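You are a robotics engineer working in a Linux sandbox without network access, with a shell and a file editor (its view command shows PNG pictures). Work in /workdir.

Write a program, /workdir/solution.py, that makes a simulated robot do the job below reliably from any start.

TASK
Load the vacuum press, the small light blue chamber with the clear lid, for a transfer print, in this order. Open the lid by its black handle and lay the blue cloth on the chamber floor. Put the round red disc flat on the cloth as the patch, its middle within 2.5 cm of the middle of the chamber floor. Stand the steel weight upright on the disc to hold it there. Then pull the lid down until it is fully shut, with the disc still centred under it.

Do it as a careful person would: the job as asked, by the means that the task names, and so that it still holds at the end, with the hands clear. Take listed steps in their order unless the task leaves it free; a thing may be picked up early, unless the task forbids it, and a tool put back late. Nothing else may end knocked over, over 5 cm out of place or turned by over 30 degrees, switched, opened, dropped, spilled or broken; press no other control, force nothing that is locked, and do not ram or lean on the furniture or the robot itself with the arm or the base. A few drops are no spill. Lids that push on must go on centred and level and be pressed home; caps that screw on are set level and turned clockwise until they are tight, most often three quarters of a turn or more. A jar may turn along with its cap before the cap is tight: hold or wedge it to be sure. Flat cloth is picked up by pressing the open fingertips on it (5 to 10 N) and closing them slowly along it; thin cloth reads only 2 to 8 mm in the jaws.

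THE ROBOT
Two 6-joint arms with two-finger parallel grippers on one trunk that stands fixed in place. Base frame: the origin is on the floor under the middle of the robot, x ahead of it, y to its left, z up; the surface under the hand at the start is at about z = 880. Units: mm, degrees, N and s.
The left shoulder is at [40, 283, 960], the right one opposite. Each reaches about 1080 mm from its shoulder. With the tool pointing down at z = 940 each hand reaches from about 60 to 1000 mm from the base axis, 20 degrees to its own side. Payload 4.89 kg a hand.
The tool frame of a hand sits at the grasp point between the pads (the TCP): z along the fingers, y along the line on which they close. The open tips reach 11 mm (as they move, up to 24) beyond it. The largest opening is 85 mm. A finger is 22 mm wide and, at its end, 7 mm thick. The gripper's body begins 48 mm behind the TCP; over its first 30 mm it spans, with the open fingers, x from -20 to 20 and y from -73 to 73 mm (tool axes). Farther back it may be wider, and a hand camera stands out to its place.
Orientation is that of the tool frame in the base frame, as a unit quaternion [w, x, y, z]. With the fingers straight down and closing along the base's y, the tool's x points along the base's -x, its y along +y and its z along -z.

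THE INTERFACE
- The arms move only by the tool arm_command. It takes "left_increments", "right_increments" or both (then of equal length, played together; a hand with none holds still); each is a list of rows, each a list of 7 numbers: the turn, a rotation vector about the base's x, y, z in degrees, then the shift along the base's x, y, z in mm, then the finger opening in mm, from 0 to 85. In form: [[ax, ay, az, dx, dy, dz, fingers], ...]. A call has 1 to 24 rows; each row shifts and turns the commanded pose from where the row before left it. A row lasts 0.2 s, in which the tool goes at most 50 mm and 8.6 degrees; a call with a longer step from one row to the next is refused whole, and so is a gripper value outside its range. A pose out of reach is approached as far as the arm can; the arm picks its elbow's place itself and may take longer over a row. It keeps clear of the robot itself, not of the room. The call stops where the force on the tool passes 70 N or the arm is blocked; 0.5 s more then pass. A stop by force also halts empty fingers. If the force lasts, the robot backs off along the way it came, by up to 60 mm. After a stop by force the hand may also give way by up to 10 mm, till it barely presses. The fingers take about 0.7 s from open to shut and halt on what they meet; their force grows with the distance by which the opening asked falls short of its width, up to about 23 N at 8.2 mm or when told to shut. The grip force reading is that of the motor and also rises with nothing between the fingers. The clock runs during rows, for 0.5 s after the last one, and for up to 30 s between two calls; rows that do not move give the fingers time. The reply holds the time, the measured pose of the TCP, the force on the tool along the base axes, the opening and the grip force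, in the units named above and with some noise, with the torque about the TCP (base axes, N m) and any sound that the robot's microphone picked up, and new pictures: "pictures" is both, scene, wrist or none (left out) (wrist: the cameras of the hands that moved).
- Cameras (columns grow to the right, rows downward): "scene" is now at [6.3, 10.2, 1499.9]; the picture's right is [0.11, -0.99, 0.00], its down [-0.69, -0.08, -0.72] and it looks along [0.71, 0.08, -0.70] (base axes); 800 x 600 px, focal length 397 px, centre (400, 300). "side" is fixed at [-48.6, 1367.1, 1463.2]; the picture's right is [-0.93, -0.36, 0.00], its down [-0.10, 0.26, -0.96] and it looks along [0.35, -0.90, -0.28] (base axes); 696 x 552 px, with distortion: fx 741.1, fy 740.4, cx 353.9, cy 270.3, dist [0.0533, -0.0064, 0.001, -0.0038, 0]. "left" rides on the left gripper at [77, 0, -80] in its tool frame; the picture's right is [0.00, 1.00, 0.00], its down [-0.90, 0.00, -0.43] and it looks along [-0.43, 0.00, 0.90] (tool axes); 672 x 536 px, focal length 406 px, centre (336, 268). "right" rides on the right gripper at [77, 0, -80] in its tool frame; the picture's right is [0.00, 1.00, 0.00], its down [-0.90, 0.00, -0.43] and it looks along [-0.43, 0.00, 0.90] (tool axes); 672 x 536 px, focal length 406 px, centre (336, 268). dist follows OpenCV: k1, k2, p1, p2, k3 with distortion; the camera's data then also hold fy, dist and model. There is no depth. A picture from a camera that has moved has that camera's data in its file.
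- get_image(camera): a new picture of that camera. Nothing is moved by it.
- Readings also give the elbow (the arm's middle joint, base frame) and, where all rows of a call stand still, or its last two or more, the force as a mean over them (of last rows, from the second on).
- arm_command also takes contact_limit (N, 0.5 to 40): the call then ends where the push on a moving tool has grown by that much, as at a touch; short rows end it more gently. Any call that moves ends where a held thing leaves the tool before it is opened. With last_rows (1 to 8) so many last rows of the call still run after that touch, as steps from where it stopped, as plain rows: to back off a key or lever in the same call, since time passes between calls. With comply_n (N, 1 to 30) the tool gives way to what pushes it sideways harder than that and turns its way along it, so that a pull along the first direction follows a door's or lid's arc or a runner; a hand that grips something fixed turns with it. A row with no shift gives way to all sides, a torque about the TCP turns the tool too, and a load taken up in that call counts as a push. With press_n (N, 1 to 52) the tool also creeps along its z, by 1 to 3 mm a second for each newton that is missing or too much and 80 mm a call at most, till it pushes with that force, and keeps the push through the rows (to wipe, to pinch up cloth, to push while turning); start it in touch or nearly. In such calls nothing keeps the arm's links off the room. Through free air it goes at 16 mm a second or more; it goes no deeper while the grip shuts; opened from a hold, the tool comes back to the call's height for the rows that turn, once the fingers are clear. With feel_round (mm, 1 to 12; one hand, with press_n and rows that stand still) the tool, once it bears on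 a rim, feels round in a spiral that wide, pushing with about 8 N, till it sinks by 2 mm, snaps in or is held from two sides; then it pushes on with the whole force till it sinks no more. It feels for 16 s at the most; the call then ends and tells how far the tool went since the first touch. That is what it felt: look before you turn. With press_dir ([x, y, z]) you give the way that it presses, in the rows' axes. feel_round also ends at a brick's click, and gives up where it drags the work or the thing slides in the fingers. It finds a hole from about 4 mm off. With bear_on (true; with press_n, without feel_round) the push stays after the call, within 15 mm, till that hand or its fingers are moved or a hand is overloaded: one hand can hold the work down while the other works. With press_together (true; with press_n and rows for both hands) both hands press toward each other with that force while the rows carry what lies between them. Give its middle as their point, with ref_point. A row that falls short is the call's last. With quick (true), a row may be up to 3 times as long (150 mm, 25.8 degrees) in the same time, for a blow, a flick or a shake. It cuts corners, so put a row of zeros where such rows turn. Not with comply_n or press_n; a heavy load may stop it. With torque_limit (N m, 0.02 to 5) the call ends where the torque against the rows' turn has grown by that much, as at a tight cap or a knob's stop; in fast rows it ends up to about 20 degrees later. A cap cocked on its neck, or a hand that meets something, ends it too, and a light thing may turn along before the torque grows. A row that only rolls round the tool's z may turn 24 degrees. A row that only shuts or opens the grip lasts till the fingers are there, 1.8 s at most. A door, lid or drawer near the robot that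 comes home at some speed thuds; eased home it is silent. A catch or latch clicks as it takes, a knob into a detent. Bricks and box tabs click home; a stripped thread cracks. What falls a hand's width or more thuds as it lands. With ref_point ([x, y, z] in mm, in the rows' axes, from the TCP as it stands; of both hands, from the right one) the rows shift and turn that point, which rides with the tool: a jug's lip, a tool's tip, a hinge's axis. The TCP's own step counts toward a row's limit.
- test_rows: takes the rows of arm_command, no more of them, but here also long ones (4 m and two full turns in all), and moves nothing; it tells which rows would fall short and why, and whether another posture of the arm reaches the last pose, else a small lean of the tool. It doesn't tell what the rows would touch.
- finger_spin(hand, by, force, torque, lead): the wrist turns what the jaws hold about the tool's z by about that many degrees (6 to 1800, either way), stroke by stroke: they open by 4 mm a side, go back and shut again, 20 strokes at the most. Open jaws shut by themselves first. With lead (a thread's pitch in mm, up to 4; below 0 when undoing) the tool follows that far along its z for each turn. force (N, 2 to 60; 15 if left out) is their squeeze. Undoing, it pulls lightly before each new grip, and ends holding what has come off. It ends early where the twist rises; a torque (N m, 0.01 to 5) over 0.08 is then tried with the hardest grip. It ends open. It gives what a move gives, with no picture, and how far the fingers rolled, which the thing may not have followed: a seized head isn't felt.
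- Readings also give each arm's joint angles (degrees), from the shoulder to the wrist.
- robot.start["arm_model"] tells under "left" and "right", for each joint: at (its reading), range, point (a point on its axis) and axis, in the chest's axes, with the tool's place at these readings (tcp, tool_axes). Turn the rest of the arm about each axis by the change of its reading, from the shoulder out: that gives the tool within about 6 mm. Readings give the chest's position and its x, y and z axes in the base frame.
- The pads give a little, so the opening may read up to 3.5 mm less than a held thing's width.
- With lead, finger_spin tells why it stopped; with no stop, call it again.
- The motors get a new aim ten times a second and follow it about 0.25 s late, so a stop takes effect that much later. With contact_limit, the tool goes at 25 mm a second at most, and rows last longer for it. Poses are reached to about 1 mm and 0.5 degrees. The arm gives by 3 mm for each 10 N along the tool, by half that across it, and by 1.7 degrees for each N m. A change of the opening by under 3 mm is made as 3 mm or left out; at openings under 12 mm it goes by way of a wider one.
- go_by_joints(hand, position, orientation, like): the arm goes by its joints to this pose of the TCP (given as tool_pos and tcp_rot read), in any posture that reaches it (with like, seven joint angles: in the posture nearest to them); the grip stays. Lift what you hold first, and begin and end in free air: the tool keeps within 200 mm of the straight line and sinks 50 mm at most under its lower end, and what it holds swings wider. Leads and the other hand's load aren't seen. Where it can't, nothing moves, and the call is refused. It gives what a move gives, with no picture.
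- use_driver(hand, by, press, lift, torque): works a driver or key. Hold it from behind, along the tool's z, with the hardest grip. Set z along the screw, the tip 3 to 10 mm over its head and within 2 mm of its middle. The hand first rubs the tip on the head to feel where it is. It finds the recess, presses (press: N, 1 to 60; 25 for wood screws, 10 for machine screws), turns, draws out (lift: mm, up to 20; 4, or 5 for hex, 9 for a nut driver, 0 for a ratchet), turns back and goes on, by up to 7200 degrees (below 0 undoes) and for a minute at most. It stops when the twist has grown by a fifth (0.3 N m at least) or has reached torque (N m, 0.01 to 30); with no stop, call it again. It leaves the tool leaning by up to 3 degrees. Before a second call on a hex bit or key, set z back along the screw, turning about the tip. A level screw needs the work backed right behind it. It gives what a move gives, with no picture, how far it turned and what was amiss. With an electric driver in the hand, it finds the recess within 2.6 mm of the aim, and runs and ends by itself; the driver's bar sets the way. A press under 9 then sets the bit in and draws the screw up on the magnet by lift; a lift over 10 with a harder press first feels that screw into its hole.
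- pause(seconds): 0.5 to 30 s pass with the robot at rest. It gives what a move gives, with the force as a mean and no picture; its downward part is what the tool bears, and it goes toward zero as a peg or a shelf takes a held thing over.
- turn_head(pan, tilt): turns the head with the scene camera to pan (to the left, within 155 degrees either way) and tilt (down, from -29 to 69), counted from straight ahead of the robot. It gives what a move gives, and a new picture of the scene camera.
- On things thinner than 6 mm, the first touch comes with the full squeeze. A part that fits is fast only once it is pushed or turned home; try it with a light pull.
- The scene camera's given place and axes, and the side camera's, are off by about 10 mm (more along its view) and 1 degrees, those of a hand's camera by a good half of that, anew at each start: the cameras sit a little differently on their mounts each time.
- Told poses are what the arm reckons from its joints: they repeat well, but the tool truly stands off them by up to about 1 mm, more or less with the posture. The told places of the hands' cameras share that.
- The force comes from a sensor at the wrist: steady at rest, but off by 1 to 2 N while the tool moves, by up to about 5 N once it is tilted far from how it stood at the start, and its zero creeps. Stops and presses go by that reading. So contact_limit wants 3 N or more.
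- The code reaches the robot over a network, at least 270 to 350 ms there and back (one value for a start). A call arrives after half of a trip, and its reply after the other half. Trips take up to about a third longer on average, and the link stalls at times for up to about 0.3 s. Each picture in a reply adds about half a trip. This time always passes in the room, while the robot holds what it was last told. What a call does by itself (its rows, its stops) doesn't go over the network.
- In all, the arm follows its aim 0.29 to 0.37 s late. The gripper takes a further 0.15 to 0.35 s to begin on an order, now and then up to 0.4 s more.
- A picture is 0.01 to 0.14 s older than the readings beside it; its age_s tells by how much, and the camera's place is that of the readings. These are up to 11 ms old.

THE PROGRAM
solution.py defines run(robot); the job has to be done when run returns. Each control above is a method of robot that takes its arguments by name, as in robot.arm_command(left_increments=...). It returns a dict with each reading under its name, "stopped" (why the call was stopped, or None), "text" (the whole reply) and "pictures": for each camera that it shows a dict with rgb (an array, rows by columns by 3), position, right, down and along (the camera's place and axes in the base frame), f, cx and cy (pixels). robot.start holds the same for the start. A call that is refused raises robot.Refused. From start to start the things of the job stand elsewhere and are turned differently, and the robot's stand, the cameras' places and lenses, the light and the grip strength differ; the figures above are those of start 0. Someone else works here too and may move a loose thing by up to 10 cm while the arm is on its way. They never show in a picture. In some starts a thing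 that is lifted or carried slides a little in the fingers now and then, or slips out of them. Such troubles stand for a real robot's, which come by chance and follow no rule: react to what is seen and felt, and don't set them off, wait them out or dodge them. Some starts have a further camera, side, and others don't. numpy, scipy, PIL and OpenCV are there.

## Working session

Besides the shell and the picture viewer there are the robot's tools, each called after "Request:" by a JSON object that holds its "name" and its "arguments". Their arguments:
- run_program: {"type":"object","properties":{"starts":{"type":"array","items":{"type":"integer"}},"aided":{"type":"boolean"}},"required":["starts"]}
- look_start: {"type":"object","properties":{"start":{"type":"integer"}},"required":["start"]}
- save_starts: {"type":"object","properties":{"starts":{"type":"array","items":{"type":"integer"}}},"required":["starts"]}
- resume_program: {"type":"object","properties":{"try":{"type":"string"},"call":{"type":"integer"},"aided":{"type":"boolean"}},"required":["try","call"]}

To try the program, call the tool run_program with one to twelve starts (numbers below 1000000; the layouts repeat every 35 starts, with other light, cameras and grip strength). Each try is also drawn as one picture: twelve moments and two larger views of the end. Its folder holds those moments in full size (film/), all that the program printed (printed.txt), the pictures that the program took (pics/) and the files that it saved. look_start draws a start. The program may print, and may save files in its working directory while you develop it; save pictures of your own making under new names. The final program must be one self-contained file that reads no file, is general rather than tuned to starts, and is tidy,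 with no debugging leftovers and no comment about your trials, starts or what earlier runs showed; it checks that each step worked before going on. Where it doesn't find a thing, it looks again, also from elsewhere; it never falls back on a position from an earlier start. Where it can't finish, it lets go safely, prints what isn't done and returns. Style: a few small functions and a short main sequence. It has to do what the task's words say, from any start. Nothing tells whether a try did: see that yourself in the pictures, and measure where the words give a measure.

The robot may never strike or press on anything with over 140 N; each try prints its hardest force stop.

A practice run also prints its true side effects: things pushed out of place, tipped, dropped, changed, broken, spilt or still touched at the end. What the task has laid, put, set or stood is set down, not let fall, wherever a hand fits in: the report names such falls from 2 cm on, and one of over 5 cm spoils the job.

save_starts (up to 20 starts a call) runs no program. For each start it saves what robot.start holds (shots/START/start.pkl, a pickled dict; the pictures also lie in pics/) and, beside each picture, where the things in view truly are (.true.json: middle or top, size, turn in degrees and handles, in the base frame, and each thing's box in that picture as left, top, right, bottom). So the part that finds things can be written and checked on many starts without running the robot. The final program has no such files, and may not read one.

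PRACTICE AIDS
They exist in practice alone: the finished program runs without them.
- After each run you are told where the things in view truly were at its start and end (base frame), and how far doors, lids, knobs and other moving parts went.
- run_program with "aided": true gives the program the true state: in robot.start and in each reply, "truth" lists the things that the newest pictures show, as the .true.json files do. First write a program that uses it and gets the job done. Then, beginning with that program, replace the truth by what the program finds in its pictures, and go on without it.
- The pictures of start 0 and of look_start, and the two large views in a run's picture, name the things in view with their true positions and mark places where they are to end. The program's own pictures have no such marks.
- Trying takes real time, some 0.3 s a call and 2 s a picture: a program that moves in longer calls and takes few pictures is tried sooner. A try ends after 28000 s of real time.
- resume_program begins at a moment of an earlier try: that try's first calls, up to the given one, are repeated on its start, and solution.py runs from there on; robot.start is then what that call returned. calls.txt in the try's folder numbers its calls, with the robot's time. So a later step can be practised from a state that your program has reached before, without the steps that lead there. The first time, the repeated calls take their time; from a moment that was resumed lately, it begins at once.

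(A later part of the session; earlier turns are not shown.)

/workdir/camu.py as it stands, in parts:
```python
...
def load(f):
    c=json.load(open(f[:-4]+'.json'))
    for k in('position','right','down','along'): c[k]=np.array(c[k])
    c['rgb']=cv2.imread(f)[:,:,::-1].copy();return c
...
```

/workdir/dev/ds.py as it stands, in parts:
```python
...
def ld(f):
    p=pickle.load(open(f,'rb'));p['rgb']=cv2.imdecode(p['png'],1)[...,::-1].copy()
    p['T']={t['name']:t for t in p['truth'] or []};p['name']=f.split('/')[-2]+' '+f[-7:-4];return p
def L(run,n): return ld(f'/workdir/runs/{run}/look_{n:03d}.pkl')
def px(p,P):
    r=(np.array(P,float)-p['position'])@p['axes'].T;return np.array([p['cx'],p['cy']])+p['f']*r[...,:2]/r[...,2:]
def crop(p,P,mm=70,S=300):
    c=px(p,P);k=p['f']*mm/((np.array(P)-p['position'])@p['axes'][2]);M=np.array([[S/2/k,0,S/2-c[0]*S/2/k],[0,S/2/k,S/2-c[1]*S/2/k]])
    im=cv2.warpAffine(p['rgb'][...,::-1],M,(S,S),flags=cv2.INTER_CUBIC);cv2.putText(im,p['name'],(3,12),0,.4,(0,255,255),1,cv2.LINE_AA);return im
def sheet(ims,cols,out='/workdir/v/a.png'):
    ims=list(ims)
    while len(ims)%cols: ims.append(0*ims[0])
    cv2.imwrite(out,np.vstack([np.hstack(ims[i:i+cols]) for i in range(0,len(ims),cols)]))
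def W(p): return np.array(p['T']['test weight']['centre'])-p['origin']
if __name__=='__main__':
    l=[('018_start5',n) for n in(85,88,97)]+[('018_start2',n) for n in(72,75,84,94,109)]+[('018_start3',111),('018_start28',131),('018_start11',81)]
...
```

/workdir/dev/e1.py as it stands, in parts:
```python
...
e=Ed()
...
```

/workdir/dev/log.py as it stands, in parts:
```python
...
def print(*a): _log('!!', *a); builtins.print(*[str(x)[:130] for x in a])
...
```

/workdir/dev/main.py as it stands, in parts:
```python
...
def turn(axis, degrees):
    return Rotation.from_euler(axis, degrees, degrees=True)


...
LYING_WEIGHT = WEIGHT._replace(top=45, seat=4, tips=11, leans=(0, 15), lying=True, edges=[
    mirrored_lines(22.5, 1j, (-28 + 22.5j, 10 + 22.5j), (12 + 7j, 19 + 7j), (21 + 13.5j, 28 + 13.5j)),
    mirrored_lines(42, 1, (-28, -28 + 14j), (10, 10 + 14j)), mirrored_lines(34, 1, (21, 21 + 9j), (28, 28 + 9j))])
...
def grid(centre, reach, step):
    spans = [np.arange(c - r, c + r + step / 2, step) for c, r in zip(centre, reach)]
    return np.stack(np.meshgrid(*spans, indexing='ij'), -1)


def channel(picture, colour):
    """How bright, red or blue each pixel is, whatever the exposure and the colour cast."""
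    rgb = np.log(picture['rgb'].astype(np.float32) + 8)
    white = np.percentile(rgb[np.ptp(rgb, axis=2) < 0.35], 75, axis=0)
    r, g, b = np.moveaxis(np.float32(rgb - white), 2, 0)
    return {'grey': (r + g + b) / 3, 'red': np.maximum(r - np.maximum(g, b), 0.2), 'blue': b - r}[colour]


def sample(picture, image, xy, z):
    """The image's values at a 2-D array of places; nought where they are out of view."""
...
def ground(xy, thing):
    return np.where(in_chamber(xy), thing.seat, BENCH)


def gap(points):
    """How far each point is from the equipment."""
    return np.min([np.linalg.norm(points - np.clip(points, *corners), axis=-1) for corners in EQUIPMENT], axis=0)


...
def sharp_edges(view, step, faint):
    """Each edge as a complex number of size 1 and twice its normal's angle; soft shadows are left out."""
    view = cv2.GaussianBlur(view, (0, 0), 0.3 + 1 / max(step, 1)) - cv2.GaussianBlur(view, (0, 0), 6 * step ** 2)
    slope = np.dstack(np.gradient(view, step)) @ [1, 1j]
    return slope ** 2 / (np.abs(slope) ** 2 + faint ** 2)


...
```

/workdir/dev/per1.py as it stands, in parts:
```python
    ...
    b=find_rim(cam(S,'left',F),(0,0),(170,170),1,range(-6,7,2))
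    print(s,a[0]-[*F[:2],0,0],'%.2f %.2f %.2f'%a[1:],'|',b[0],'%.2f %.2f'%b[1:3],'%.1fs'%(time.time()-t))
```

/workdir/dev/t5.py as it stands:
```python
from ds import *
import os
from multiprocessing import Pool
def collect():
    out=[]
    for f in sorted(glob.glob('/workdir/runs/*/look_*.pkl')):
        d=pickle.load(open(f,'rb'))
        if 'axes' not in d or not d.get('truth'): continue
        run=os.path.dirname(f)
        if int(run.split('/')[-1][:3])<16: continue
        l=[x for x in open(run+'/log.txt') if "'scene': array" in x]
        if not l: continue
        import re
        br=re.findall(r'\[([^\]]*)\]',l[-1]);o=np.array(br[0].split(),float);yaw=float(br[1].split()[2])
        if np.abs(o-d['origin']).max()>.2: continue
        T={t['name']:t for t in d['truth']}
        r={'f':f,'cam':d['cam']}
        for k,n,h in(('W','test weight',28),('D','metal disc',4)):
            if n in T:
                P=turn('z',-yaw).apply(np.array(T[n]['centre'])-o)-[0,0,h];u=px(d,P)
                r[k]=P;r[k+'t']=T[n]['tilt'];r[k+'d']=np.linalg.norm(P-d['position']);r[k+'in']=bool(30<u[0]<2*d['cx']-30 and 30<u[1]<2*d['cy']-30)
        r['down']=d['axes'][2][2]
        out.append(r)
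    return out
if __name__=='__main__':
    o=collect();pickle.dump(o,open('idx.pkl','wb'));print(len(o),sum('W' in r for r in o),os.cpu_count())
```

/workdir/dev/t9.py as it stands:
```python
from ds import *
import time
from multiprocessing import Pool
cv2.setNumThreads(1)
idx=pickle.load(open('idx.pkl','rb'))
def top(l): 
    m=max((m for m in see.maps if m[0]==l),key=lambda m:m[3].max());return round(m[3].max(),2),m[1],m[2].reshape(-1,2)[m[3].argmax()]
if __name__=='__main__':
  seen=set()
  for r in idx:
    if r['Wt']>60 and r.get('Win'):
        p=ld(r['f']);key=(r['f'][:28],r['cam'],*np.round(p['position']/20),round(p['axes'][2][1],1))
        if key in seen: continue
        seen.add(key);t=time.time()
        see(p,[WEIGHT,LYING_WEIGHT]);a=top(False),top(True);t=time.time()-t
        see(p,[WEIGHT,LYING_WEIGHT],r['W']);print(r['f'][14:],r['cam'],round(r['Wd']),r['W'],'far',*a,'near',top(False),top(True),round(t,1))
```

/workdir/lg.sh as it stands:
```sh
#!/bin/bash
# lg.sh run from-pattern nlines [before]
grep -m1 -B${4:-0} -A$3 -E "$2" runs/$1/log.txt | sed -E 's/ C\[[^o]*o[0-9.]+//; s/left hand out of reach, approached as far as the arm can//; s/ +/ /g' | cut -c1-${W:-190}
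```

```bash
cd /workdir; W=200 ./lg.sh 024_start33 'HEADING' 90 2 | grep -v ' n[0-9]* ' | cut -c1-220; echo; W=200 ./lg.sh 024_start1 'HEADING' 140 2 | grep -v ' n[0-9]* '| cut -c1-220
```

```text
HEADING 18.21887172739241
 #173 img left W[-252.6 42.7 3. ] t90
 #175 img left 
 #177 img left 
 #179 img left 
 #181 img left 
TRUE {'name': 'test weight', 'centre': [316.0, 202.0, 903.0], 'size': [45.0, 45.0, 56.0], 'yaw': -72.0, 'tilt': 90, 'foot_top_z': [873.0, 933.0]}
 reach [-252.6 42.7 13.2] [18. 0.] 81
HEADING -19.439498433992235
 #191 img left C[21.8 -7.1 5. ] [[-80, -89, 3], [-65, 89, 9], [69, 85, 4], [53, -89, 38]] top39.0 o0.73 D[ 0.8 -3.3 5. ] t0 W[-47.5 26.4 23. ] t90
 #193 img left 
 #195 img left 
 #197 img left 
== stand_weight
 #199 img left 
 see ('disc', False, array([ 0., -3., 1.]), 0) [np.float64(0.58)]
 #202 img scene 
 see None [np.float64(0.24)]
 #204 img scene 
 see None [np.float64(0.37)]
 #206 img scene 
 see None [np.float64(0.3)]
 #208 img left 
 see None [np.float64(0.33)]
 #210 img left 
 see None [np.float64(0.33)]
 #212 img left 
 see None [np.float64(0.31)]
 #214 img left 
 see None [np.float64(0.27)]
 #217 img right 
 see None [np.float64(0.34)]
 #219 img right 
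 see None [np.float64(0.32)]
 #222 img scene 
 see None [np.float64(0.39)]
 #224 img scene 
 see None [np.float64(0.43)]
 #226 img scene 
 see None [np.float64(0.39)]
 #228 img left 
 see ('weight', True, array([-48., 22., 4.]), 150) [np.float64(0.45)]
 #229 img left 
 see ('weight', True, array([-45., 27., 4.]), 160) [np.float64(0.26), np.float64(0.41)]
== tip_over
 reach [-45. 27. 36.8] [-20. 0.] 2
!! stand_weight: there is no room for the hand at the weight
== let_go
== stand_weight
 #232 img left 
 see ('disc', False, array([ 0., -3., 1.]), 0) [np.float64(0.58)]
 #235 img scene 
 see None [np.float64(0.24)]
 #237 img scene 
 see None [np.float64(0.36)]
 #239 img scene 
 see None [np.float64(0.32)]
 #241 img left 
 see None [np.float64(0.32)]

HEADING 76.43329228404156
 #162 img left W[-238.3 100.6 3. ] t90
 #164 img left 
 #166 img left 
 #168 img left 
 #170 img left 
TRUE {'name': 'test weight', 'centre': [330.0, 307.0, 903.0], 'size': [45.0, 45.0, 56.0], 'yaw': -13.0, 'tilt': 90, 'foot_top_z': [873.0, 933.0]}
 reach [-238.3 100.6 13.2] [76. 0.] 56
HEADING 27.830701417125383
 #180 img left W[-187.6 21.3 3. ] t90
 #182 img left 
 #184 img left 
 #186 img left 
== stand_weight
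 #188 img left 
 see ('disc', False, array([ 0., -1., 1.]), 0) [np.float64(0.79)]
 #191 img scene 
 see None [np.float64(0.42)]
 #193 img scene 
 see ('weight', False, array([-220., -4., -20.]), 0) [np.float64(0.47)]
 #195 img left 
 see ('weight', True, array([-169., 30., -20.]), 30) [np.float64(0.27), np.float64(0.45)]
== tip_over
 reach [-171. 28.9 14.9] [ 30. -15.] 21
 #206 img scene W[-226.9 -31.5 3. ] t90
 see None [np.float64(0.44)]
 #208 img scene 
 see None [np.float64(0.44)]
 #210 img scene 
 see ('weight', True, array([-246., -28., -20.]), -80) [np.float64(0.5)]
 #212 img left 
 see ('weight', True, array([-225., -31., -20.]), -90) [np.float64(0.44)]
 reach [-225. -36.6 14.7] [ 90. -40.] 34
 #223 img scene W[-223.9 -44.5 8. ] t0
 see ('weight', False, array([-220., -46., -20.]), 0) [np.float64(0.78)]
 #225 img left 
 see ('weight', False, array([-224., -45., -20.]), 0) [np.float64(0.62)]
 reach [-224. -45. 7.8] [0. 0.] 57
 #228 img left 
 see ('weight', False, array([-224., -45., -20.]), 0) [np.float64(0.66)]
== check_stack
 #236 img left D[0.3 1.5 5. ] t0 W[ 1.3 0.5 37. ] t0
 see ('weight', False, array([1., 0., 9.]), 0) [np.float64(0.69), np.float64(0.4)]
 see ('disc', False, array([2., 0., 1.]), 0) [np.float64(0.52)]
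```

```bash
cd /workdir/dev; python t5.py; python t9.py 2>&1 | sed 's/np.float64//g; s/array//g' | cut -c1-230
```

```text
1161 1161 2
018_start5/look_097.pkl left 262 [-8.5 -8.   3. ] far ((0.36), 0, ([-20.,   0.])) ((0.58), 0, ([-8., -8.])) near ((0.46), 0, ([-19.5,  -2. ])) ((0.54), 0, ([-7.5, -8. ])) 0.9
018_start5/look_103.pkl scene 818 [-8.5 -8.   3. ] far ((0.38), 0, ([-18., -10.])) ((0.58), 0, ([-6., -6.])) near ((0.32), 0, ([-16.5,  -8. ])) ((0.43), 0, ([-2.5, -6. ])) 0.9
018_start5/look_105.pkl scene 840 [-8.5 -8.   3. ] far ((0.38), 0, ([-12., -14.])) ((0.6), 0, ([  0., -10.])) near ((0.32), 0, ([-11.5, -15. ])) ((0.46), 0, ([  0.5, -10. ])) 1.0
018_start5/look_107.pkl scene 827 [-8.5 -8.   3. ] far ((0.36), 0, ([-28.,  -8.])) ((0.53), 0, ([-14.,  -6.])) near ((0.34), 0, ([-26.5,  -7. ])) ((0.52), 0, ([-12.5,  -5. ])) 1.0
018_start5/look_111.pkl left 513 [-8.5 -8.   3. ] far ((0.28), 0, ([ -8., 420.])) ((0.45), -10, ([52., 56.])) near ((0.27), 0, ([-3.5, -3. ])) ((0.47), 0, ([50.5, 60. ])) 0.9
018_start5/look_116.pkl right 516 [-8.5 -8.   3. ] far ((0.26), 0, ([-40., -24.])) ((0.65), 90, ([-32., 124.])) near ((0.31), 0, ([-6.5, -3. ])) ((0.37), -150, ([-4.5, -5. ])) 0.9
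023_start20/look_100.pkl scene 726 [-207.3  -40.5  -25. ] far ((0.37), 0, ([-200.,  -28.])) ((0.44), -100, ([-220.,  -34.])) near ((0.36), 0, ([-205.3,  -28.5])) ((0.34), -120, ([-204.3,  -38.5])) 0.9
023_start20/look_102.pkl scene 739 [-207.3  -40.5  -25. ] far ((0.39), 0, ([-200.,  -30.])) ((0.46), 90, ([ 40., 424.])) near ((0.3), 0, ([-201.3,  -29.5])) ((0.36), -110, ([-211.3,  -37.5])) 1.0
023_start20/look_104.pkl scene 739 [-207.3  -40.5  -25. ] far ((0.42), 0, ([-200.,  -26.])) ((0.48), -110, ([-218.,  -32.])) near ((0.32), 0, ([-205.3,  -25.5])) ((0.37), -20, ([-206.3,  -33.5])) 0.9
023_start20/look_108.pkl left 401 [-207.3  -40.5  -25. ] far ((0.43), 0, ([-210.,  -20.])) ((0.48), 90, ([ 38., 412.])) near ((0.38), 0, ([-203.3,  -27.5])) ((0.43), -120, ([-211.3,  -35.5])) 0.9
023_start20/look_117.pkl right 405 [-207.3  -40.5  -25. ] far ((0.46), 0, ([-222.,  -66.])) ((0.52), -170, ([ 50., -60.])) near ((0.25), 0, ([-192.3,  -34.5])) ((0.32), 60, ([-196.3,  -23.5])) 0.9
023_start20/look_120.pkl left 295 [-207.3  -40.5  -25. ] far ((0.39), 0, ([-50., -12.])) ((0.52), -110, ([-216.,  -36.])) near ((0.31), 0, ([-204.3,  -31.5])) ((0.41), -120, ([-205.3,  -40.5])) 0.9
023_start20/look_143.pkl right 405 [-207.3  -40.5  -25. ] far ((0.44), 0, ([-216.,  -68.])) ((0.46), 30, ([58., 60.])) near ((0.23), 0, ([-206.3,  -29.5])) ((0.33), 60, ([-196.3,  -23.5])) 0.9
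024_start1/look_152.pkl left 272 [-215.8  -10.4  -25. ] far ((0.47), 0, ([-226.,    2.])) ((0.52), 10, ([ 62., 238.])) near ((0.4), 0, ([-224.8,    1.6])) ((0.48), -90, ([-213.8,  -10.4])) 0.9
024_start1/look_162.pkl left 368 [-238.2  100.7  -25. ] far ((0.46), 0, ([-244.,  114.])) ((0.47), 50, ([ 68., 366.])) near ((0.28), 0, ([-233.2,  112.7])) ((0.42), -100, ([-237.2,   98.7])) 0.9
024_start1/look_166.pkl left 271 [-238.2  100.7  -25. ] far ((0.48), 0, ([-236.,  114.])) ((0.51), -100, ([-246.,  102.])) near ((0.44), 0, ([-237.2,  113.7])) ((0.49), -100, ([-236.2,  100.7])) 0.9
024_start1/look_168.pkl left 272 [-238.2  100.7  -25. ] far ((0.49), 0, ([-226.,  110.])) ((0.49), -30, ([ 38., -16.])) near ((0.32), 0, ([-232.2,  111.7])) ((0.36), -100, ([-238.2,  100.7])) 0.9
024_start1/look_184.pkl left 270 [-187.6   21.5  -25. ] far ((0.39), 0, ([-182.,   32.])) ((0.48), -150, ([-190.,   28.])) near ((0.36), 0, ([-174.6,   30.5])) ((0.46), -150, ([-185.6,   21.5])) 0.9
024_start1/look_186.pkl left 273 [-187.6   21.5  -25. ] far ((0.4), 0, ([-174.,   28.])) ((0.48), 50, ([ 64., 238.])) near ((0.38), 0, ([-174.6,   26.5])) ((0.4), -150, ([-185.6,   21.5])) 0.9
024_start1/look_191.pkl scene 767 [-187.6   21.5  -25. ] far ((0.42), 0, ([-214.,    8.])) ((0.46), 0, ([ 86., 548.])) near ((0.37), 0, ([-174.6,   25.5])) ((0.4), 30, ([-167.6,   30.5])) 1.0
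024_start1/look_193.pkl scene 792 [-187.6   21.5  -25. ] far ((0.47), 0, ([-220.,   -4.])) ((0.45), 30, ([-172.,   24.])) near ((0.25), 0, ([-220.6,   -6.5])) ((0.32), -150, ([-187.6,   15.5])) 1.0
024_start1/look_210.pkl scene 736 [-226.9  -31.3  -25. ] far ((0.4), 0, ([-230.,  -14.])) ((0.5), -80, ([-246.,  -28.])) near ((0.31), 0, ([-228.9,  -15.3])) ((0.44), -90, ([-227.9,  -27.3])) 1.0
024_start1/look_212.pkl left 276 [-226.9  -31.3  -25. ] far ((0.48), 0, ([-236.,  -18.])) ((0.58), 0, ([ 14., 166.])) near ((0.4), 0, ([-235.9,  -18.3])) ((0.45), -90, ([-224.9,  -31.3])) 1.0
024_start33/look_163.pkl left 280 [-216.2   -5.2  -25. ] far ((0.51), 0, ([-226.,    8.])) ((0.57), 10, ([ 62., 214.])) near ((0.4), 0, ([-226.2,    7.8])) ((0.48), -90, ([-214.2,   -5.2])) 1.0
024_start33/look_173.pkl left 371 [-252.6   42.5  -25. ] far ((0.46), 0, ([-240.,   48.])) ((0.49), -160, ([-256.,   52.])) near ((0.38), 0, ([-240.6,   49.5])) ((0.48), -160, ([-255.6,   51.5])) 1.0
024_start33/look_177.pkl left 280 [-252.6   42.5  -25. ] far ((0.36), 0, ([-246.,   52.])) ((0.52), 10, ([ 26., 252.])) near ((0.3), 0, ([-245.6,   50.5])) ((0.44), -160, ([-251.6,   42.5])) 0.9
024_start33/look_179.pkl left 279 [-252.6   42.5  -25. ] far ((0.4), 0, ([-240.,   48.])) ((0.44), -160, ([-254.,   50.])) near ((0.33), 0, ([-240.6,   47.5])) ((0.42), -160, ([-252.6,   44.5])) 1.0
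024_start33/look_193.pkl left 278 [-47.4  26.3  -5. ] far ((0.33), 0, ([ 60., -40.])) ((0.45), 150, ([-48.,  22.])) near ((0.27), 0, ([-50.4,  21.3])) ((0.42), 160, ([-45.4,  27.3])) 0.9
024_start33/look_195.pkl left 279 [-47.4  26.3  -5. ] far ((0.32), 0, ([ 60., -36.])) ((0.46), 150, ([-48.,  22.])) near ((0.27), 0, ([-78.4,  26.3])) ((0.42), 160, ([-46.4,  26.3])) 1.0
024_start33/look_197.pkl left 258 [-47.4  26.3  -5. ] far ((0.42), 0, ([-36.,  16.])) ((0.48), -20, ([-32.,  16.])) near ((0.34), 0, ([-34.4,  23.3])) ((0.43), 160, ([-46.4,  25.3])) 0.9
024_start33/look_202.pkl scene 808 [-47.4  26.3  -5. ] far ((0.24), 0, ([-132.,  524.])) ((0.41), 0, ([ 88., 548.])) near ((0.24), 0, ([-34.4,  -6.7])) ((0.4), -90, ([-57.4,  19.3])) 1.0
024_start33/look_204.pkl scene 826 [-47.4  26.3  -5. ] far ((0.37), 0, ([ 16., 350.])) ((0.43), 10, ([ 22., 362.])) near ((0.25), 0, ([-33.4, -17.7])) ((0.41), -90, ([-56.4,  13.3])) 1.0
024_start33/look_206.pkl scene 818 [-47.4  26.3  -5. ] far ((0.3), 0, ([ 72., -52.])) ((0.4), 10, ([ 22., 356.])) near ((0.25), 0, ([-44.4,  -3.7])) ((0.44), -90, ([-63.4,  24.3])) 1.0
024_start33/look_212.pkl left 507 [-47.4  26.3  -5. ] far ((0.31), 0, ([-48.,  42.])) ((0.56), -30, ([58., 38.])) near ((0.33), 0, ([-43.4,  36.3])) ((0.43), -10, ([-31.4,  29.3])) 1.0
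024_start33/look_217.pkl right 495 [-47.4  26.3  -5. ] far ((0.34), 0, ([-48.,   4.])) ((0.59), 90, ([-40., 124.])) near ((0.31), 0, ([ 66.6, -65.7])) ((0.55), 90, ([-40.4, 123.3])) 1.1
```

```bash
cd /workdir/dev; cat > t11.py <<'E'
from ds import *
l=[('018_start5',97),('023_start20',120),('023_start20',108),('024_start1',152),('024_start1',162),('024_start1',166),('024_start1',168),('024_start1',184),('024_start1',186),('024_start1',212),('024_start33',163),('024_start33',173),('024_start33',177),('024_start33',193),('024_start33',197),('024_start1',191),('024_start1',210),('024_start33',202),('024_start1',225),('024_start1',236)]
ims=[]
for r,n in l:
    p=L(r,n);ims.append(crop(p,W(p),55,250))
sheet(ims,5)
E
python t11.py
```

```text
(no output)
```

View /workdir/v/a.png

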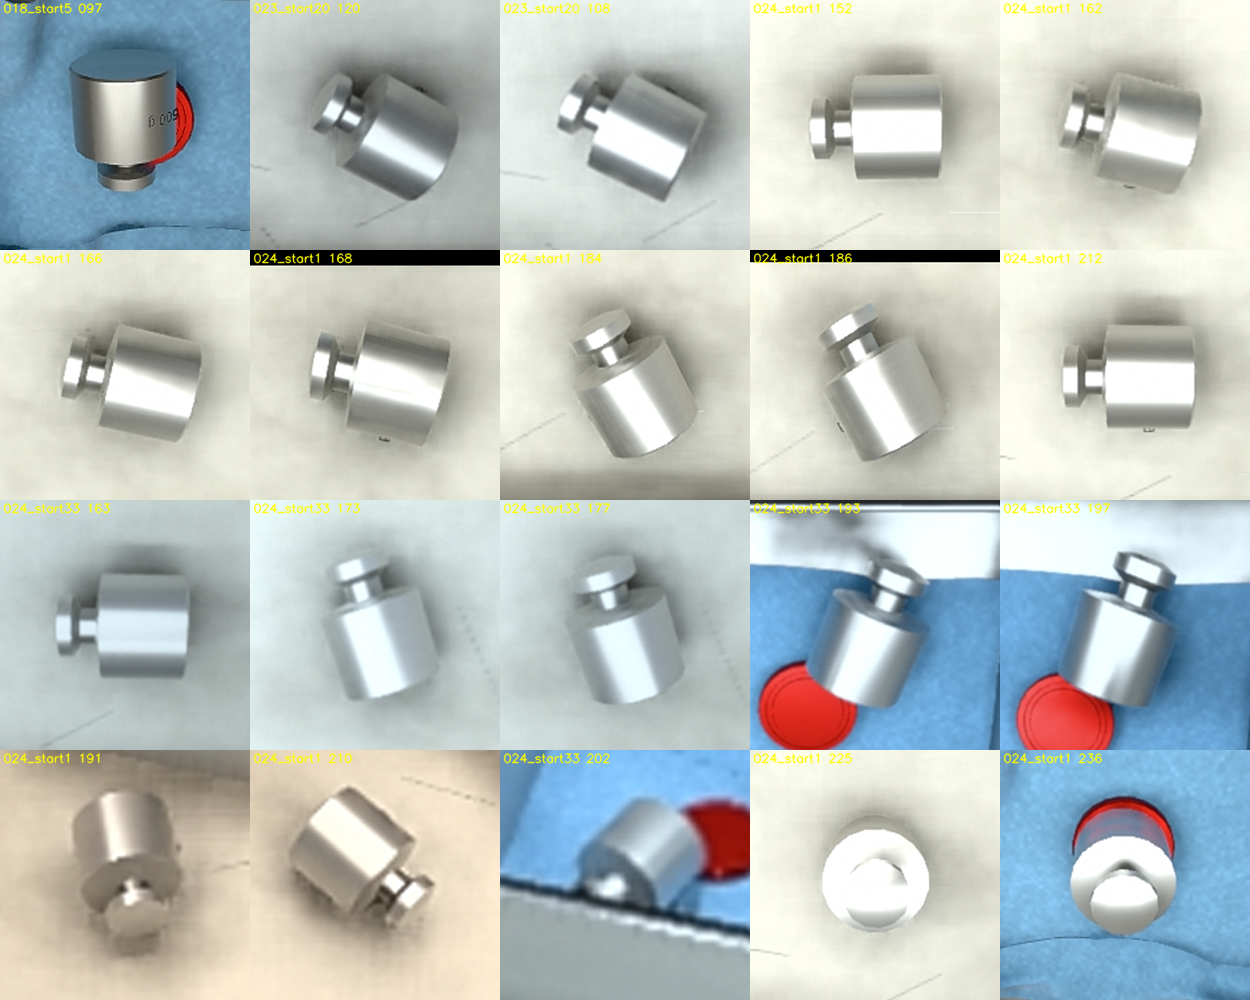

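```bash
cd /workdir/dev; cat > t12.py <<'E'
from ds import *
import time
from multiprocessing import Pool
cv2.setNumThreads(1)
PARTS=[(-28,10,22.5),(10,21,7),(21,28,13.5)]
LEV=np.array([12,22.5,33,42])
def outline(heading,sight,stripes=0):
    axis=turn('z',heading).apply([1,0,0]);side=np.cross(axis,sight);side/=np.linalg.norm(side);face=np.cross(side,axis)
    groups=[[],[],[]]
    for a,b,r in PARTS:
        s=np.arange(a,b,.7)[:,None]
        for sg in(1,-1): groups[0].append((s*axis+sg*r*side,0*s+axis))
        if r>20:
          for u in(-.7,-.35,0,.35,.7): groups[2].append(((s*axis+r*(u*side+np.sqrt(1-u*u)*face))[5:-5],(0*s+axis)[5:-5]))
        t=np.arange(0,2*np.pi,.7/r)[:,None]
        if r>10:
          for e in(a,b): groups[1].append((e*axis+r*(np.cos(t)*side+np.sin(t)*face),-np.sin(t)*side+np.cos(t)*face))
    out=[]
    for g in groups:
        P,T=map(np.vstack,zip(*g))
        ray=P[:,None]+np.arange(1,60,1.5)[:,None]*sight;s=ray@axis;rr=np.linalg.norm(np.cross(ray,axis),axis=2)
        hid=np.any([(a+.3<s)&(s<b-.3)&(rr<r-.3) for a,b,r in PARTS],axis=(0,2))
        P,T=P[~hid]+[0,0,22.5],T[~hid];lev=np.abs(P[:,2:]-LEV).argmin(1)
        flat=lambda v:(v[:,:2]-v[:,2:]*sight[:2]/sight[2])@[1,1j]
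        out.append((lev,flat(P-np.outer(LEV[lev],[0,0,1])),flat(T)))
    return out
def pat(lev,p,t,step):
    n=int(48/step);o=np.zeros((len(LEV),2*n+1,2*n+1),complex)
    k=(np.abs(p.real)<46)&(np.abs(p.imag)<46);lev,p,t=lev[k],p[k],t[k]
    np.add.at(o,(lev,np.int32(p.real/step+n+.5),np.int32(p.imag/step+n+.5)),-t*t/np.abs(t))
    return ndimage.gaussian_filter(o,(0,1/step,1/step))/np.abs(t).sum()
def maps(picture,centre,reach=125,step=1,heads=range(-180,180,10)):
    xy=grid(centre,(reach,reach),step);form=LYING_WEIGHT
    image,floor=channel(picture,'grey'),ground(xy,form)
    possible=(gap(np.dstack([xy,floor]))>18)&(xy[...,0]>-345)
    for c in('red','blue'): possible&=sample(picture,channel(picture,c),xy,floor+form.top)<.4
    views=[sharp_edges(sample(picture,image,xy,floor+h),step,.008) for h in LEV]
    sight=picture['position']-[*centre,0];sight/=np.linalg.norm(sight)
    from scipy import fft
    n=int(48/step);S=fft.next_fast_len(len(xy)+n)
    V=fft.fft2(np.complex64(views),(S,S));out=[]
    for h in heads:
        g=[]
        for o in outline(h,sight):
            K=fft.fft2(np.complex64(pat(*o,step)),(S,S))
            g.append(np.roll(fft.ifft2((V*K.conj()).sum(0)).real,(n,n),(0,1))[:len(xy),:len(xy)]*possible)
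        out.append(g)
    return xy,np.maximum(np.array(out),0)
COMB={'sum':lambda s,r,i:(s+r)/2,'geo':lambda s,r,i:np.sqrt(s*r),'min':lambda s,r,i:np.minimum(s,r),'geo3':lambda s,r,i:np.cbrt(s*r*i),'geo2i':lambda s,r,i:np.sqrt((s+i)/2*r)}
def ev(a):
    f,c,true,step=a;p=ld(f);xy,m=maps(p,c,step=step);o=[]
    near=np.linalg.norm(xy-true,axis=2)
    for k,fn in COMB.items():
        s=fn(*np.moveaxis(m,1,0));t=s*(near<14);i=np.unravel_index(t.argmax(),t.shape);fa=s*(near>40);j=np.unravel_index(fa.argmax(),t.shape)
        flip=np.roll(s*(near<40),18-i[0],0)[list(range(0,14))+list(range(23,36))].max()
        o.append((t.max(),flip,fa.max(),i[0]*10-180,near[i[1:]],*xy[j[1:]]))
    return np.array(o,float)
if __name__=='__main__':
  idx=pickle.load(open('idx.pkl','rb'));seen=set();J=[]
  for r in idx:
    if r['Wt']>60 and r.get('Win'):
        p=ld(r['f']);key=(r['f'][:28],r['cam'],*np.round(p['position']/20),round(p['axes'][2][1],1))
        if key in seen: continue
        seen.add(key);J.append(r)
  step=int(sys.argv[1]);off=float(sys.argv[2])
  R=Pool(2).map(ev,[(r['f'],r['W'][:2]+off,r['W'][:2],step) for r in J])
  print(list(COMB))
  for r,o in zip(J,R): print(r['f'][14:].replace('look_','')[:-4],r['cam'][0],round(r['Wd']),' | '.join('%.2f %.2f %.2f'%tuple(x[:3]) for x in o),o[1,3:])
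E
time python t12.py 1 0
```

```text
['sum', 'geo', 'min', 'geo3', 'geo2i']
018_start5/097 l 262 0.56 0.42 0.38 | 0.55 0.42 0.28 | 0.47 0.40 0.25 | 0.51 0.43 0.28 | 0.50 0.42 0.29 [  0.    1.  -71.5 -56. ]
018_start5/103 s 818 0.51 0.43 0.24 | 0.50 0.42 0.13 | 0.47 0.35 0.10 | 0.41 0.35 0.14 | 0.42 0.35 0.15 [   0.    11.2 -127.5  -81. ]
018_start5/105 s 840 0.55 0.44 0.27 | 0.55 0.44 0.13 | 0.53 0.38 0.10 | 0.48 0.41 0.14 | 0.50 0.40 0.14 [  0.   12.2 -64.5 -67. ]
018_start5/107 s 827 0.64 0.48 0.26 | 0.64 0.46 0.21 | 0.61 0.37 0.12 | 0.49 0.40 0.20 | 0.53 0.40 0.18 [  0.    7.6 -46.5   5. ]
018_start5/111 l 513 0.54 0.54 0.54 | 0.48 0.46 0.47 | 0.35 0.35 0.39 | 0.40 0.42 0.55 | 0.38 0.38 0.47 [160.    7.1 -30.5 -42. ]
018_start5/116 r 516 0.61 0.61 0.60 | 0.55 0.51 0.51 | 0.34 0.34 0.38 | 0.43 0.43 0.50 | 0.44 0.42 0.42 [-150.    11.4   36.5   19. ]
023_start20/100 s 726 0.50 0.40 0.22 | 0.49 0.38 0.20 | 0.39 0.30 0.17 | 0.45 0.38 0.15 | 0.44 0.36 0.15 [-120.     5.1 -176.3  -14.5]
023_start20/102 s 739 0.54 0.39 0.25 | 0.51 0.36 0.20 | 0.36 0.31 0.19 | 0.51 0.41 0.18 | 0.47 0.35 0.18 [-120.     5.  -127.3  -75.5]
023_start20/104 s 739 0.52 0.39 0.25 | 0.51 0.38 0.25 | 0.43 0.31 0.24 | 0.50 0.42 0.19 | 0.48 0.38 0.18 [-120.     7.1 -159.3  -39.5]
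023_start20/108 l 401 0.53 0.40 0.23 | 0.51 0.39 0.16 | 0.42 0.32 0.16 | 0.55 0.45 0.19 | 0.51 0.42 0.17 [-120.     2.2 -161.3  -57.5]
023_start20/117 r 405 0.35 0.31 0.25 | 0.35 0.31 0.18 | 0.34 0.30 0.12 | 0.39 0.37 0.16 | 0.38 0.37 0.14 [-120.     2.8 -164.3  -37.5]
023_start20/120 l 295 0.44 0.32 0.30 | 0.38 0.23 0.18 | 0.23 0.20 0.13 | 0.45 0.32 0.16 | 0.38 0.27 0.14 [-120.     2.  -167.3  -39.5]
023_start20/143 r 405 0.35 0.30 0.26 | 0.35 0.29 0.18 | 0.31 0.28 0.14 | 0.39 0.35 0.16 | 0.37 0.35 0.13 [-120.     2.2 -184.3   -7.5]
024_start1/152 l 272 0.43 0.32 0.25 | 0.39 0.29 0.12 | 0.25 0.28 0.09 | 0.46 0.36 0.16 | 0.39 0.30 0.12 [ -90.     1.  -180.8   10.6]
024_start1/162 l 368 0.36 0.26 0.18 | 0.34 0.26 0.11 | 0.25 0.21 0.09 | 0.41 0.32 0.10 | 0.36 0.27 0.09 [-100.     1.4 -195.2  112.7]
024_start1/166 l 271 0.49 0.39 0.24 | 0.48 0.39 0.14 | 0.39 0.35 0.12 | 0.53 0.46 0.16 | 0.49 0.43 0.23 [-100.     2.  -147.2   22.7]
024_start1/168 l 272 0.31 0.31 0.20 | 0.29 0.29 0.12 | 0.21 0.24 0.11 | 0.37 0.32 0.08 | 0.32 0.33 0.12 [-100.     2.  -250.2  155.7]
024_start1/184 l 270 0.44 0.36 0.21 | 0.42 0.32 0.19 | 0.31 0.23 0.19 | 0.43 0.37 0.19 | 0.39 0.32 0.19 [-150.     2.  -149.6   -5.5]
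024_start1/186 l 273 0.37 0.31 0.27 | 0.36 0.27 0.15 | 0.32 0.24 0.14 | 0.43 0.33 0.14 | 0.40 0.33 0.15 [-150.     2.2 -152.6    0.5]
024_start1/191 s 767 0.45 0.45 0.23 | 0.45 0.44 0.21 | 0.42 0.40 0.20 | 0.49 0.48 0.18 | 0.48 0.46 0.16 [-150.     4.5 -151.6   48.5]
024_start1/193 s 792 0.47 0.37 0.25 | 0.47 0.36 0.22 | 0.46 0.32 0.21 | 0.48 0.40 0.20 | 0.47 0.38 0.18 [-150.     6.  -149.6    8.5]
024_start1/210 s 736 0.49 0.34 0.20 | 0.48 0.31 0.20 | 0.40 0.25 0.19 | 0.48 0.36 0.18 | 0.46 0.31 0.17 [ -90.     5.8 -190.9   -9.3]
024_start1/212 l 276 0.43 0.35 0.26 | 0.40 0.34 0.19 | 0.29 0.30 0.15 | 0.48 0.43 0.20 | 0.42 0.38 0.18 [ -90.     1.  -149.9   66.7]
024_start33/163 l 280 0.46 0.33 0.21 | 0.43 0.32 0.14 | 0.30 0.29 0.11 | 0.50 0.38 0.14 | 0.44 0.32 0.12 [ -90.     1.4 -178.2    7.8]
024_start33/173 l 371 0.43 0.34 0.33 | 0.42 0.33 0.10 | 0.41 0.30 0.08 | 0.38 0.30 0.12 | 0.39 0.30 0.12 [-160.     9.5 -206.6   73.5]
024_start33/177 l 280 0.42 0.34 0.33 | 0.41 0.31 0.16 | 0.33 0.23 0.15 | 0.38 0.32 0.19 | 0.37 0.28 0.22 [-160.     1.  -151.6  -45.5]
024_start33/179 l 279 0.35 0.29 0.16 | 0.35 0.28 0.13 | 0.32 0.24 0.13 | 0.38 0.30 0.10 | 0.36 0.29 0.12 [-160.     2.  -275.6    2.5]
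024_start33/193 l 278 0.39 0.32 0.35 | 0.39 0.25 0.23 | 0.38 0.21 0.21 | 0.41 0.27 0.26 | 0.39 0.25 0.25 [160.    2.  -78.4  62.3]
024_start33/195 l 279 0.41 0.33 0.32 | 0.41 0.26 0.27 | 0.41 0.24 0.24 | 0.41 0.30 0.25 | 0.42 0.29 0.27 [160.    2.2  -0.4  -8.7]
024_start33/197 l 258 0.40 0.29 0.32 | 0.40 0.28 0.30 | 0.36 0.26 0.26 | 0.41 0.33 0.28 | 0.43 0.35 0.29 [160.    1.  -64.4  65.3]
024_start33/202 s 808 0.37 0.42 0.38 | 0.35 0.41 0.38 | 0.26 0.36 0.37 | 0.32 0.35 0.31 | 0.31 0.36 0.27 [160.    2.2 -17.4  -5.7]
024_start33/204 s 826 0.34 0.35 0.39 | 0.30 0.33 0.37 | 0.28 0.30 0.35 | 0.29 0.31 0.33 | 0.29 0.30 0.29 [160.    8.1 -16.4 -13.7]
024_start33/206 s 818 0.35 0.34 0.32 | 0.32 0.41 0.30 | 0.31 0.31 0.29 | 0.25 0.27 0.27 | 0.26 0.26 0.32 [-80.    5.  -25.4  -8.7]
024_start33/212 l 507 0.59 0.51 0.55 | 0.59 0.51 0.43 | 0.56 0.49 0.29 | 0.37 0.38 0.53 | 0.44 0.39 0.41 [-20.    8.1  47.6  43.3]
024_start33/217 r 495 0.45 0.43 0.58 | 0.45 0.43 0.49 | 0.45 0.41 0.33 | 0.34 0.35 0.47 | 0.37 0.36 0.42 [160.    0.   28.6 -33.7]
real	0m14.062s
user	0m22.757s
sys	0m0.611s
```

```bash
cd /workdir/dev; cat > t13.py <<'E'
from t12 import *
def show(r,n,S=300):
    p=L(r,n);idx=[x for x in pickle.load(open('idx.pkl','rb')) if x['f'].endswith(f'{r}/look_{n:03d}.pkl')][0]
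    c=idx['W'][:2];xy,m=maps(p,c,40);s=np.sqrt(m[:,0]*m[:,1]);i=np.unravel_index(s.argmax(),s.shape);c=xy[i[1:]];h=i[0]*10-180
    z=ground(c,LYING_WEIGHT)+22.5
    g=grid(c,(45,45),1);e=sharp_edges(sample(p,channel(p,'grey'),g,z),1,.008)
    hsv=np.dstack([(np.angle(e)%(2*np.pi))/2/np.pi*180,np.full(e.shape,200),abs(e)*255]).astype(np.uint8)
    a=cv2.resize(cv2.cvtColor(hsv,cv2.COLOR_HSV2BGR),(S,S),interpolation=0)
    b=cv2.resize(sample(p,p['rgb'][...,::-1].copy(),grid(c,(45,45),.25),z),(S,S))
    eye=p['position'];sight=eye-[*c,0];sight/=np.linalg.norm(sight)
    for lev,q,t in outline(h,sight)[:2]:
        P=np.c_[q.real+c[0],q.imag+c[1],z-22.5+LEV[lev]][::3];P=eye+(P-eye)*((z-eye[2])/(P[:,2:]-eye[2]))
        for x,y,_ in P:
            for im in(a,b): cv2.circle(im,(int((y-c[1]+45.5)*S/91),int((x-c[0]+45.5)*S/91)),1,(0,0,255) if im is b else (255,255,255),-1)
    return [b,a]
sheet(sum([show(*a) for a in[('023_start20',120),('024_start1',152),('024_start1',168),('024_start1',184),('024_start33',163),('024_start33',193)]],[]),4)
E
python t13.py
```

```text
(no output)
```

View /workdir/v/a.png

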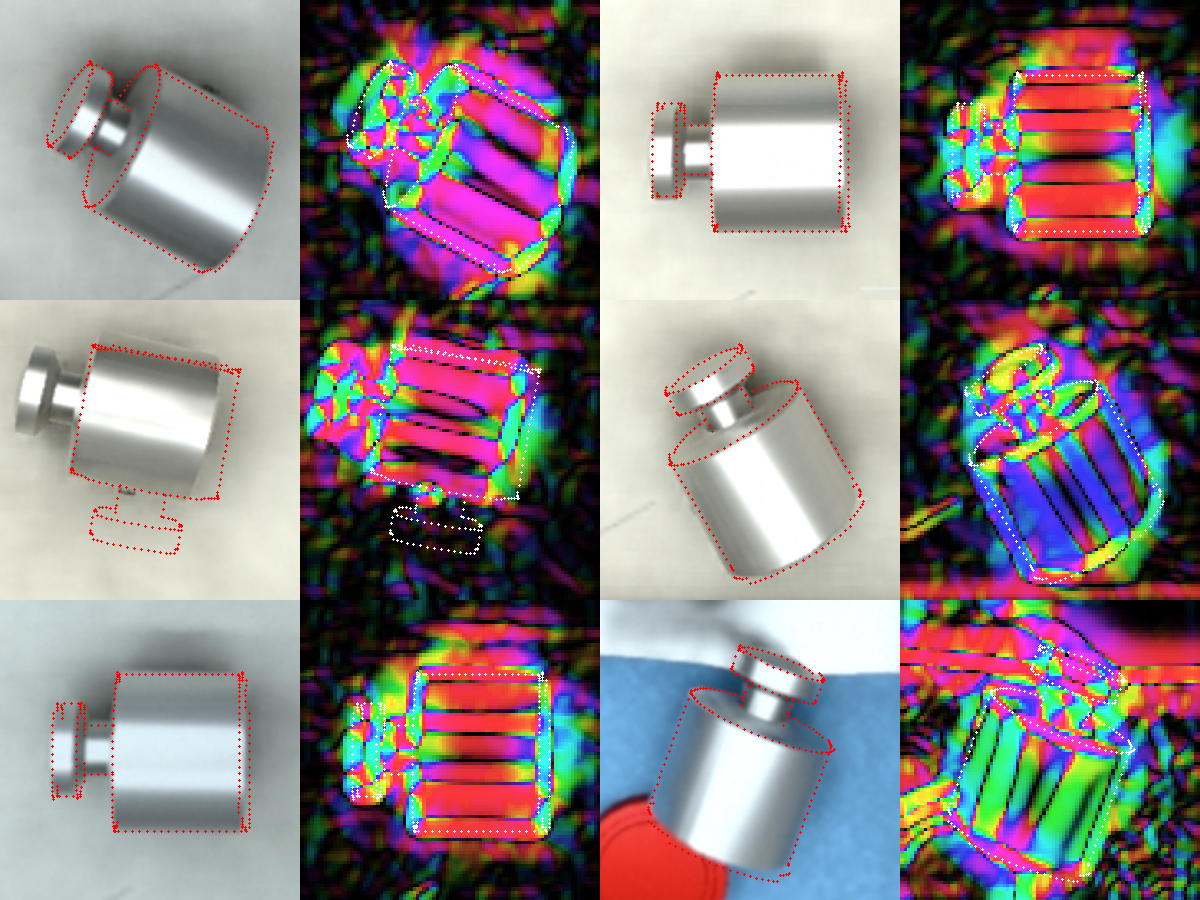

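```bash
cd /workdir/dev; cat > t14.py <<'E'
import t12
from t12 import *
def mk(parts,use_sight,arc,cap=False,lev=(22.5,29,36,43)):
    LEVS=np.array(lev)
    def outline(heading,sight,stripes=0):
        if not use_sight: sight=np.array([0,0,1.])
        axis=turn('z',heading).apply([1,0,0]);side=np.cross(axis,sight);side/=np.linalg.norm(side);face=np.cross(side,axis)
        groups=[[],[],[]]
        for a,b,r in parts:
            s=np.arange(a,b,.7)[:,None]
            for sg in(1,-1): groups[0].append((s*axis+sg*r*side,0*s+axis))
            if r>20:
              for u in np.arange(-.8,.81,.1): groups[2].append(((s*axis+r*(u*side+np.sqrt(1-u*u)*face))[7:-7],(0*s+axis)[7:-7]))
            if r>10:
              for e,sg in((a,-1),(b,1)):
                t=np.arange(np.pi/2-arc,np.pi/2+arc,.7/r)[:,None]
                groups[1].append((e*axis+r*(np.cos(t)*side+np.sin(t)*face),-np.sin(t)*side+np.cos(t)*face))
        out=[]
        for g in groups:
            P,T=map(np.vstack,zip(*g));P=P+[0,0,22.5];l=np.abs(P[:,2:]-LEVS).argmin(1)
            flat=lambda v:(v[:,:2]-v[:,2:]*sight[:2]/sight[2])@[1,1j]
            out.append((l,flat(P-np.outer(LEVS[l],[0,0,1])),flat(T)+1e-9))
        return out
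    return outline,LEVS
P2=[(-26.5,10,22.5),(11,20,7),(22.5,28,13.5)]
V={'sight':mk(P2,1,1.5,lev=(12,22.5,33,42)),'vert':mk(P2,0,1.1),'vert.8':mk(P2,0,.8),'vert3':mk(P2,0,.9,lev=(22.5,34,42))}
def ev2(a):
    o=[]
    for k,(f,l) in V.items():
        t12.outline=f;t12.LEV=l;o.append(ev(a)[3])
    return np.array(o)
if __name__=='__main__':
  idx=pickle.load(open('idx.pkl','rb'));seen=set();J=[]
  for r in idx:
    if r['Wt']>60 and r.get('Win'):
        p=ld(r['f']);key=(r['f'][:28],r['cam'],*np.round(p['position']/20),round(p['axes'][2][1],1))
        if key in seen: continue
        seen.add(key);J.append(r)
  step=int(sys.argv[1]);off=float(sys.argv[2])
  R=Pool(2).map(ev2,[(r['f'],r['W'][:2]+off,r['W'][:2],step) for r in J])
  print(list(V))
  for r,o in zip(J,R): print(r['f'][14:].replace('look_','')[:-4],r['cam'][0],round(r['Wd']),' | '.join('%.2f %.2f %.2f'%tuple(x[:3]) for x in o),o[-1,3:])
  print(np.mean(R,0)[:,:3]*100)
E
time python t14.py 1 0
```

```text
['sight', 'vert', 'vert.8', 'vert3']
018_start5/097 l 262 0.51 0.42 0.28 | 0.46 0.46 0.34 | 0.52 0.48 0.38 | 0.51 0.48 0.36 [  0.    0.  -78.5  55. ]
018_start5/103 s 818 0.43 0.36 0.15 | 0.34 0.26 0.17 | 0.40 0.32 0.18 | 0.36 0.32 0.19 [  0.    5.4 -47.5   2. ]
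018_start5/105 s 840 0.47 0.38 0.13 | 0.32 0.24 0.26 | 0.39 0.29 0.28 | 0.40 0.26 0.28 [  0.    7.3 -46.5 -30. ]
018_start5/107 s 827 0.47 0.38 0.24 | 0.38 0.30 0.36 | 0.43 0.34 0.36 | 0.41 0.33 0.34 [-10.    5.  -49.5   3. ]
018_start5/111 l 513 0.36 0.43 0.46 | 0.08 0.18 0.30 | 0.08 0.22 0.30 | 0.09 0.20 0.29 [120.   13.6  64.5  15. ]
018_start5/116 r 516 0.36 0.37 0.47 | 0.08 0.16 0.34 | 0.14 0.20 0.32 | 0.14 0.19 0.32 [170.   12.6  71.5 -18. ]
023_start20/100 s 726 0.50 0.44 0.16 | 0.42 0.37 0.21 | 0.43 0.38 0.21 | 0.42 0.38 0.19 [-120.     5.  -143.3 -128.5]
023_start20/102 s 739 0.54 0.47 0.19 | 0.37 0.38 0.17 | 0.41 0.39 0.20 | 0.40 0.38 0.19 [-110.     5.  -127.3  -81.5]
023_start20/104 s 739 0.54 0.46 0.17 | 0.44 0.40 0.19 | 0.45 0.42 0.20 | 0.45 0.42 0.19 [-110.     5.8 -151.3 -139.5]
023_start20/108 l 401 0.55 0.49 0.17 | 0.54 0.46 0.21 | 0.53 0.46 0.21 | 0.53 0.45 0.20 [-120.     7.2 -225.3   -3.5]
023_start20/117 r 405 0.42 0.42 0.17 | 0.37 0.39 0.18 | 0.38 0.40 0.19 | 0.38 0.40 0.18 [-120.     2.8 -220.3  -83.5]
023_start20/120 l 295 0.51 0.43 0.15 | 0.48 0.43 0.20 | 0.51 0.48 0.21 | 0.50 0.45 0.20 [-120.     3.2 -138.3 -145.5]
023_start20/143 r 405 0.42 0.42 0.17 | 0.36 0.40 0.18 | 0.37 0.41 0.19 | 0.38 0.40 0.18 [-120.     2.8 -220.3  -82.5]
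024_start1/152 l 272 0.52 0.43 0.16 | 0.56 0.44 0.22 | 0.60 0.47 0.24 | 0.60 0.47 0.23 [ -90.     1.  -141.8   92.6]
024_start1/162 l 368 0.46 0.42 0.09 | 0.48 0.43 0.09 | 0.51 0.44 0.09 | 0.49 0.44 0.09 [-100.     2.2 -251.2   62.7]
024_start1/166 l 271 0.53 0.47 0.20 | 0.55 0.48 0.26 | 0.58 0.50 0.28 | 0.57 0.50 0.28 [-100.     2.  -143.2   18.7]
024_start1/168 l 272 0.40 0.33 0.11 | 0.43 0.34 0.11 | 0.45 0.36 0.11 | 0.45 0.35 0.10 [-100.     1.  -145.2  101.7]
024_start1/184 l 270 0.49 0.50 0.21 | 0.49 0.49 0.19 | 0.51 0.51 0.19 | 0.51 0.51 0.18 [-150.     3.   -76.6  -71.5]
024_start1/186 l 273 0.45 0.36 0.15 | 0.45 0.37 0.15 | 0.47 0.39 0.15 | 0.47 0.38 0.14 [-150.     3.  -155.6   -3.5]
024_start1/191 s 767 0.52 0.53 0.22 | 0.31 0.40 0.17 | 0.36 0.44 0.17 | 0.38 0.43 0.17 [-150.     5.1 -148.6   30.5]
024_start1/193 s 792 0.48 0.45 0.21 | 0.30 0.32 0.21 | 0.34 0.34 0.22 | 0.37 0.32 0.20 [-150.     5.1 -215.6  -13.5]
024_start1/210 s 736 0.55 0.46 0.15 | 0.52 0.43 0.21 | 0.53 0.44 0.21 | 0.53 0.44 0.20 [ -90.     5.1 -264.9  -18.3]
024_start1/212 l 276 0.54 0.47 0.26 | 0.54 0.45 0.34 | 0.58 0.48 0.34 | 0.57 0.48 0.32 [ -90.     1.4 -145.9   65.7]
024_start33/163 l 280 0.56 0.45 0.15 | 0.58 0.46 0.18 | 0.60 0.48 0.20 | 0.60 0.47 0.20 [ -90.     1.4 -127.2   76.8]
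024_start33/173 l 371 0.44 0.38 0.10 | 0.46 0.40 0.09 | 0.49 0.41 0.10 | 0.48 0.41 0.09 [-160.     9.2 -210.6   77.5]
024_start33/177 l 280 0.45 0.42 0.24 | 0.45 0.40 0.24 | 0.47 0.43 0.26 | 0.48 0.41 0.25 [-160.     2.  -151.6  -44.5]
024_start33/179 l 279 0.38 0.30 0.10 | 0.40 0.31 0.09 | 0.43 0.33 0.10 | 0.42 0.32 0.09 [-160.     4.  -206.6   72.5]
024_start33/193 l 278 0.45 0.33 0.29 | 0.45 0.33 0.33 | 0.48 0.35 0.35 | 0.47 0.33 0.35 [160.    3.  -78.4  67.3]
024_start33/195 l 279 0.46 0.36 0.28 | 0.45 0.35 0.31 | 0.46 0.39 0.34 | 0.46 0.38 0.34 [160.    2.  -78.4  52.3]
024_start33/197 l 258 0.41 0.35 0.30 | 0.43 0.36 0.33 | 0.45 0.39 0.35 | 0.45 0.38 0.34 [160.    2.2 -76.4  68.3]
024_start33/202 s 808 0.32 0.34 0.29 | 0.28 0.29 0.23 | 0.31 0.29 0.25 | 0.30 0.28 0.26 [160.    4.  -17.4 -14.7]
024_start33/204 s 826 0.28 0.31 0.31 | 0.30 0.25 0.24 | 0.31 0.26 0.25 | 0.30 0.25 0.25 [150.    9.2 -16.4 -18.7]
024_start33/206 s 818 0.29 0.23 0.29 | 0.29 0.25 0.27 | 0.30 0.27 0.27 | 0.29 0.26 0.29 [150.    7.1 -30.4 -15.7]
024_start33/212 l 507 0.36 0.39 0.52 | 0.29 0.34 0.34 | 0.32 0.36 0.34 | 0.32 0.35 0.33 [-30.   12.5  28.6 -19.7]
024_start33/217 r 495 0.35 0.35 0.49 | 0.33 0.32 0.33 | 0.34 0.33 0.33 | 0.33 0.34 0.31 [ 60.   11.  -64.4 -46.7]
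[[45.1 40.3 22.9]
 [40.  36.1 23. ]
 [42.6 38.4 23.8]
 [42.2 37.7 23.3]]
real	0m44.395s
user	1m14.091s
sys	0m1.869s
```

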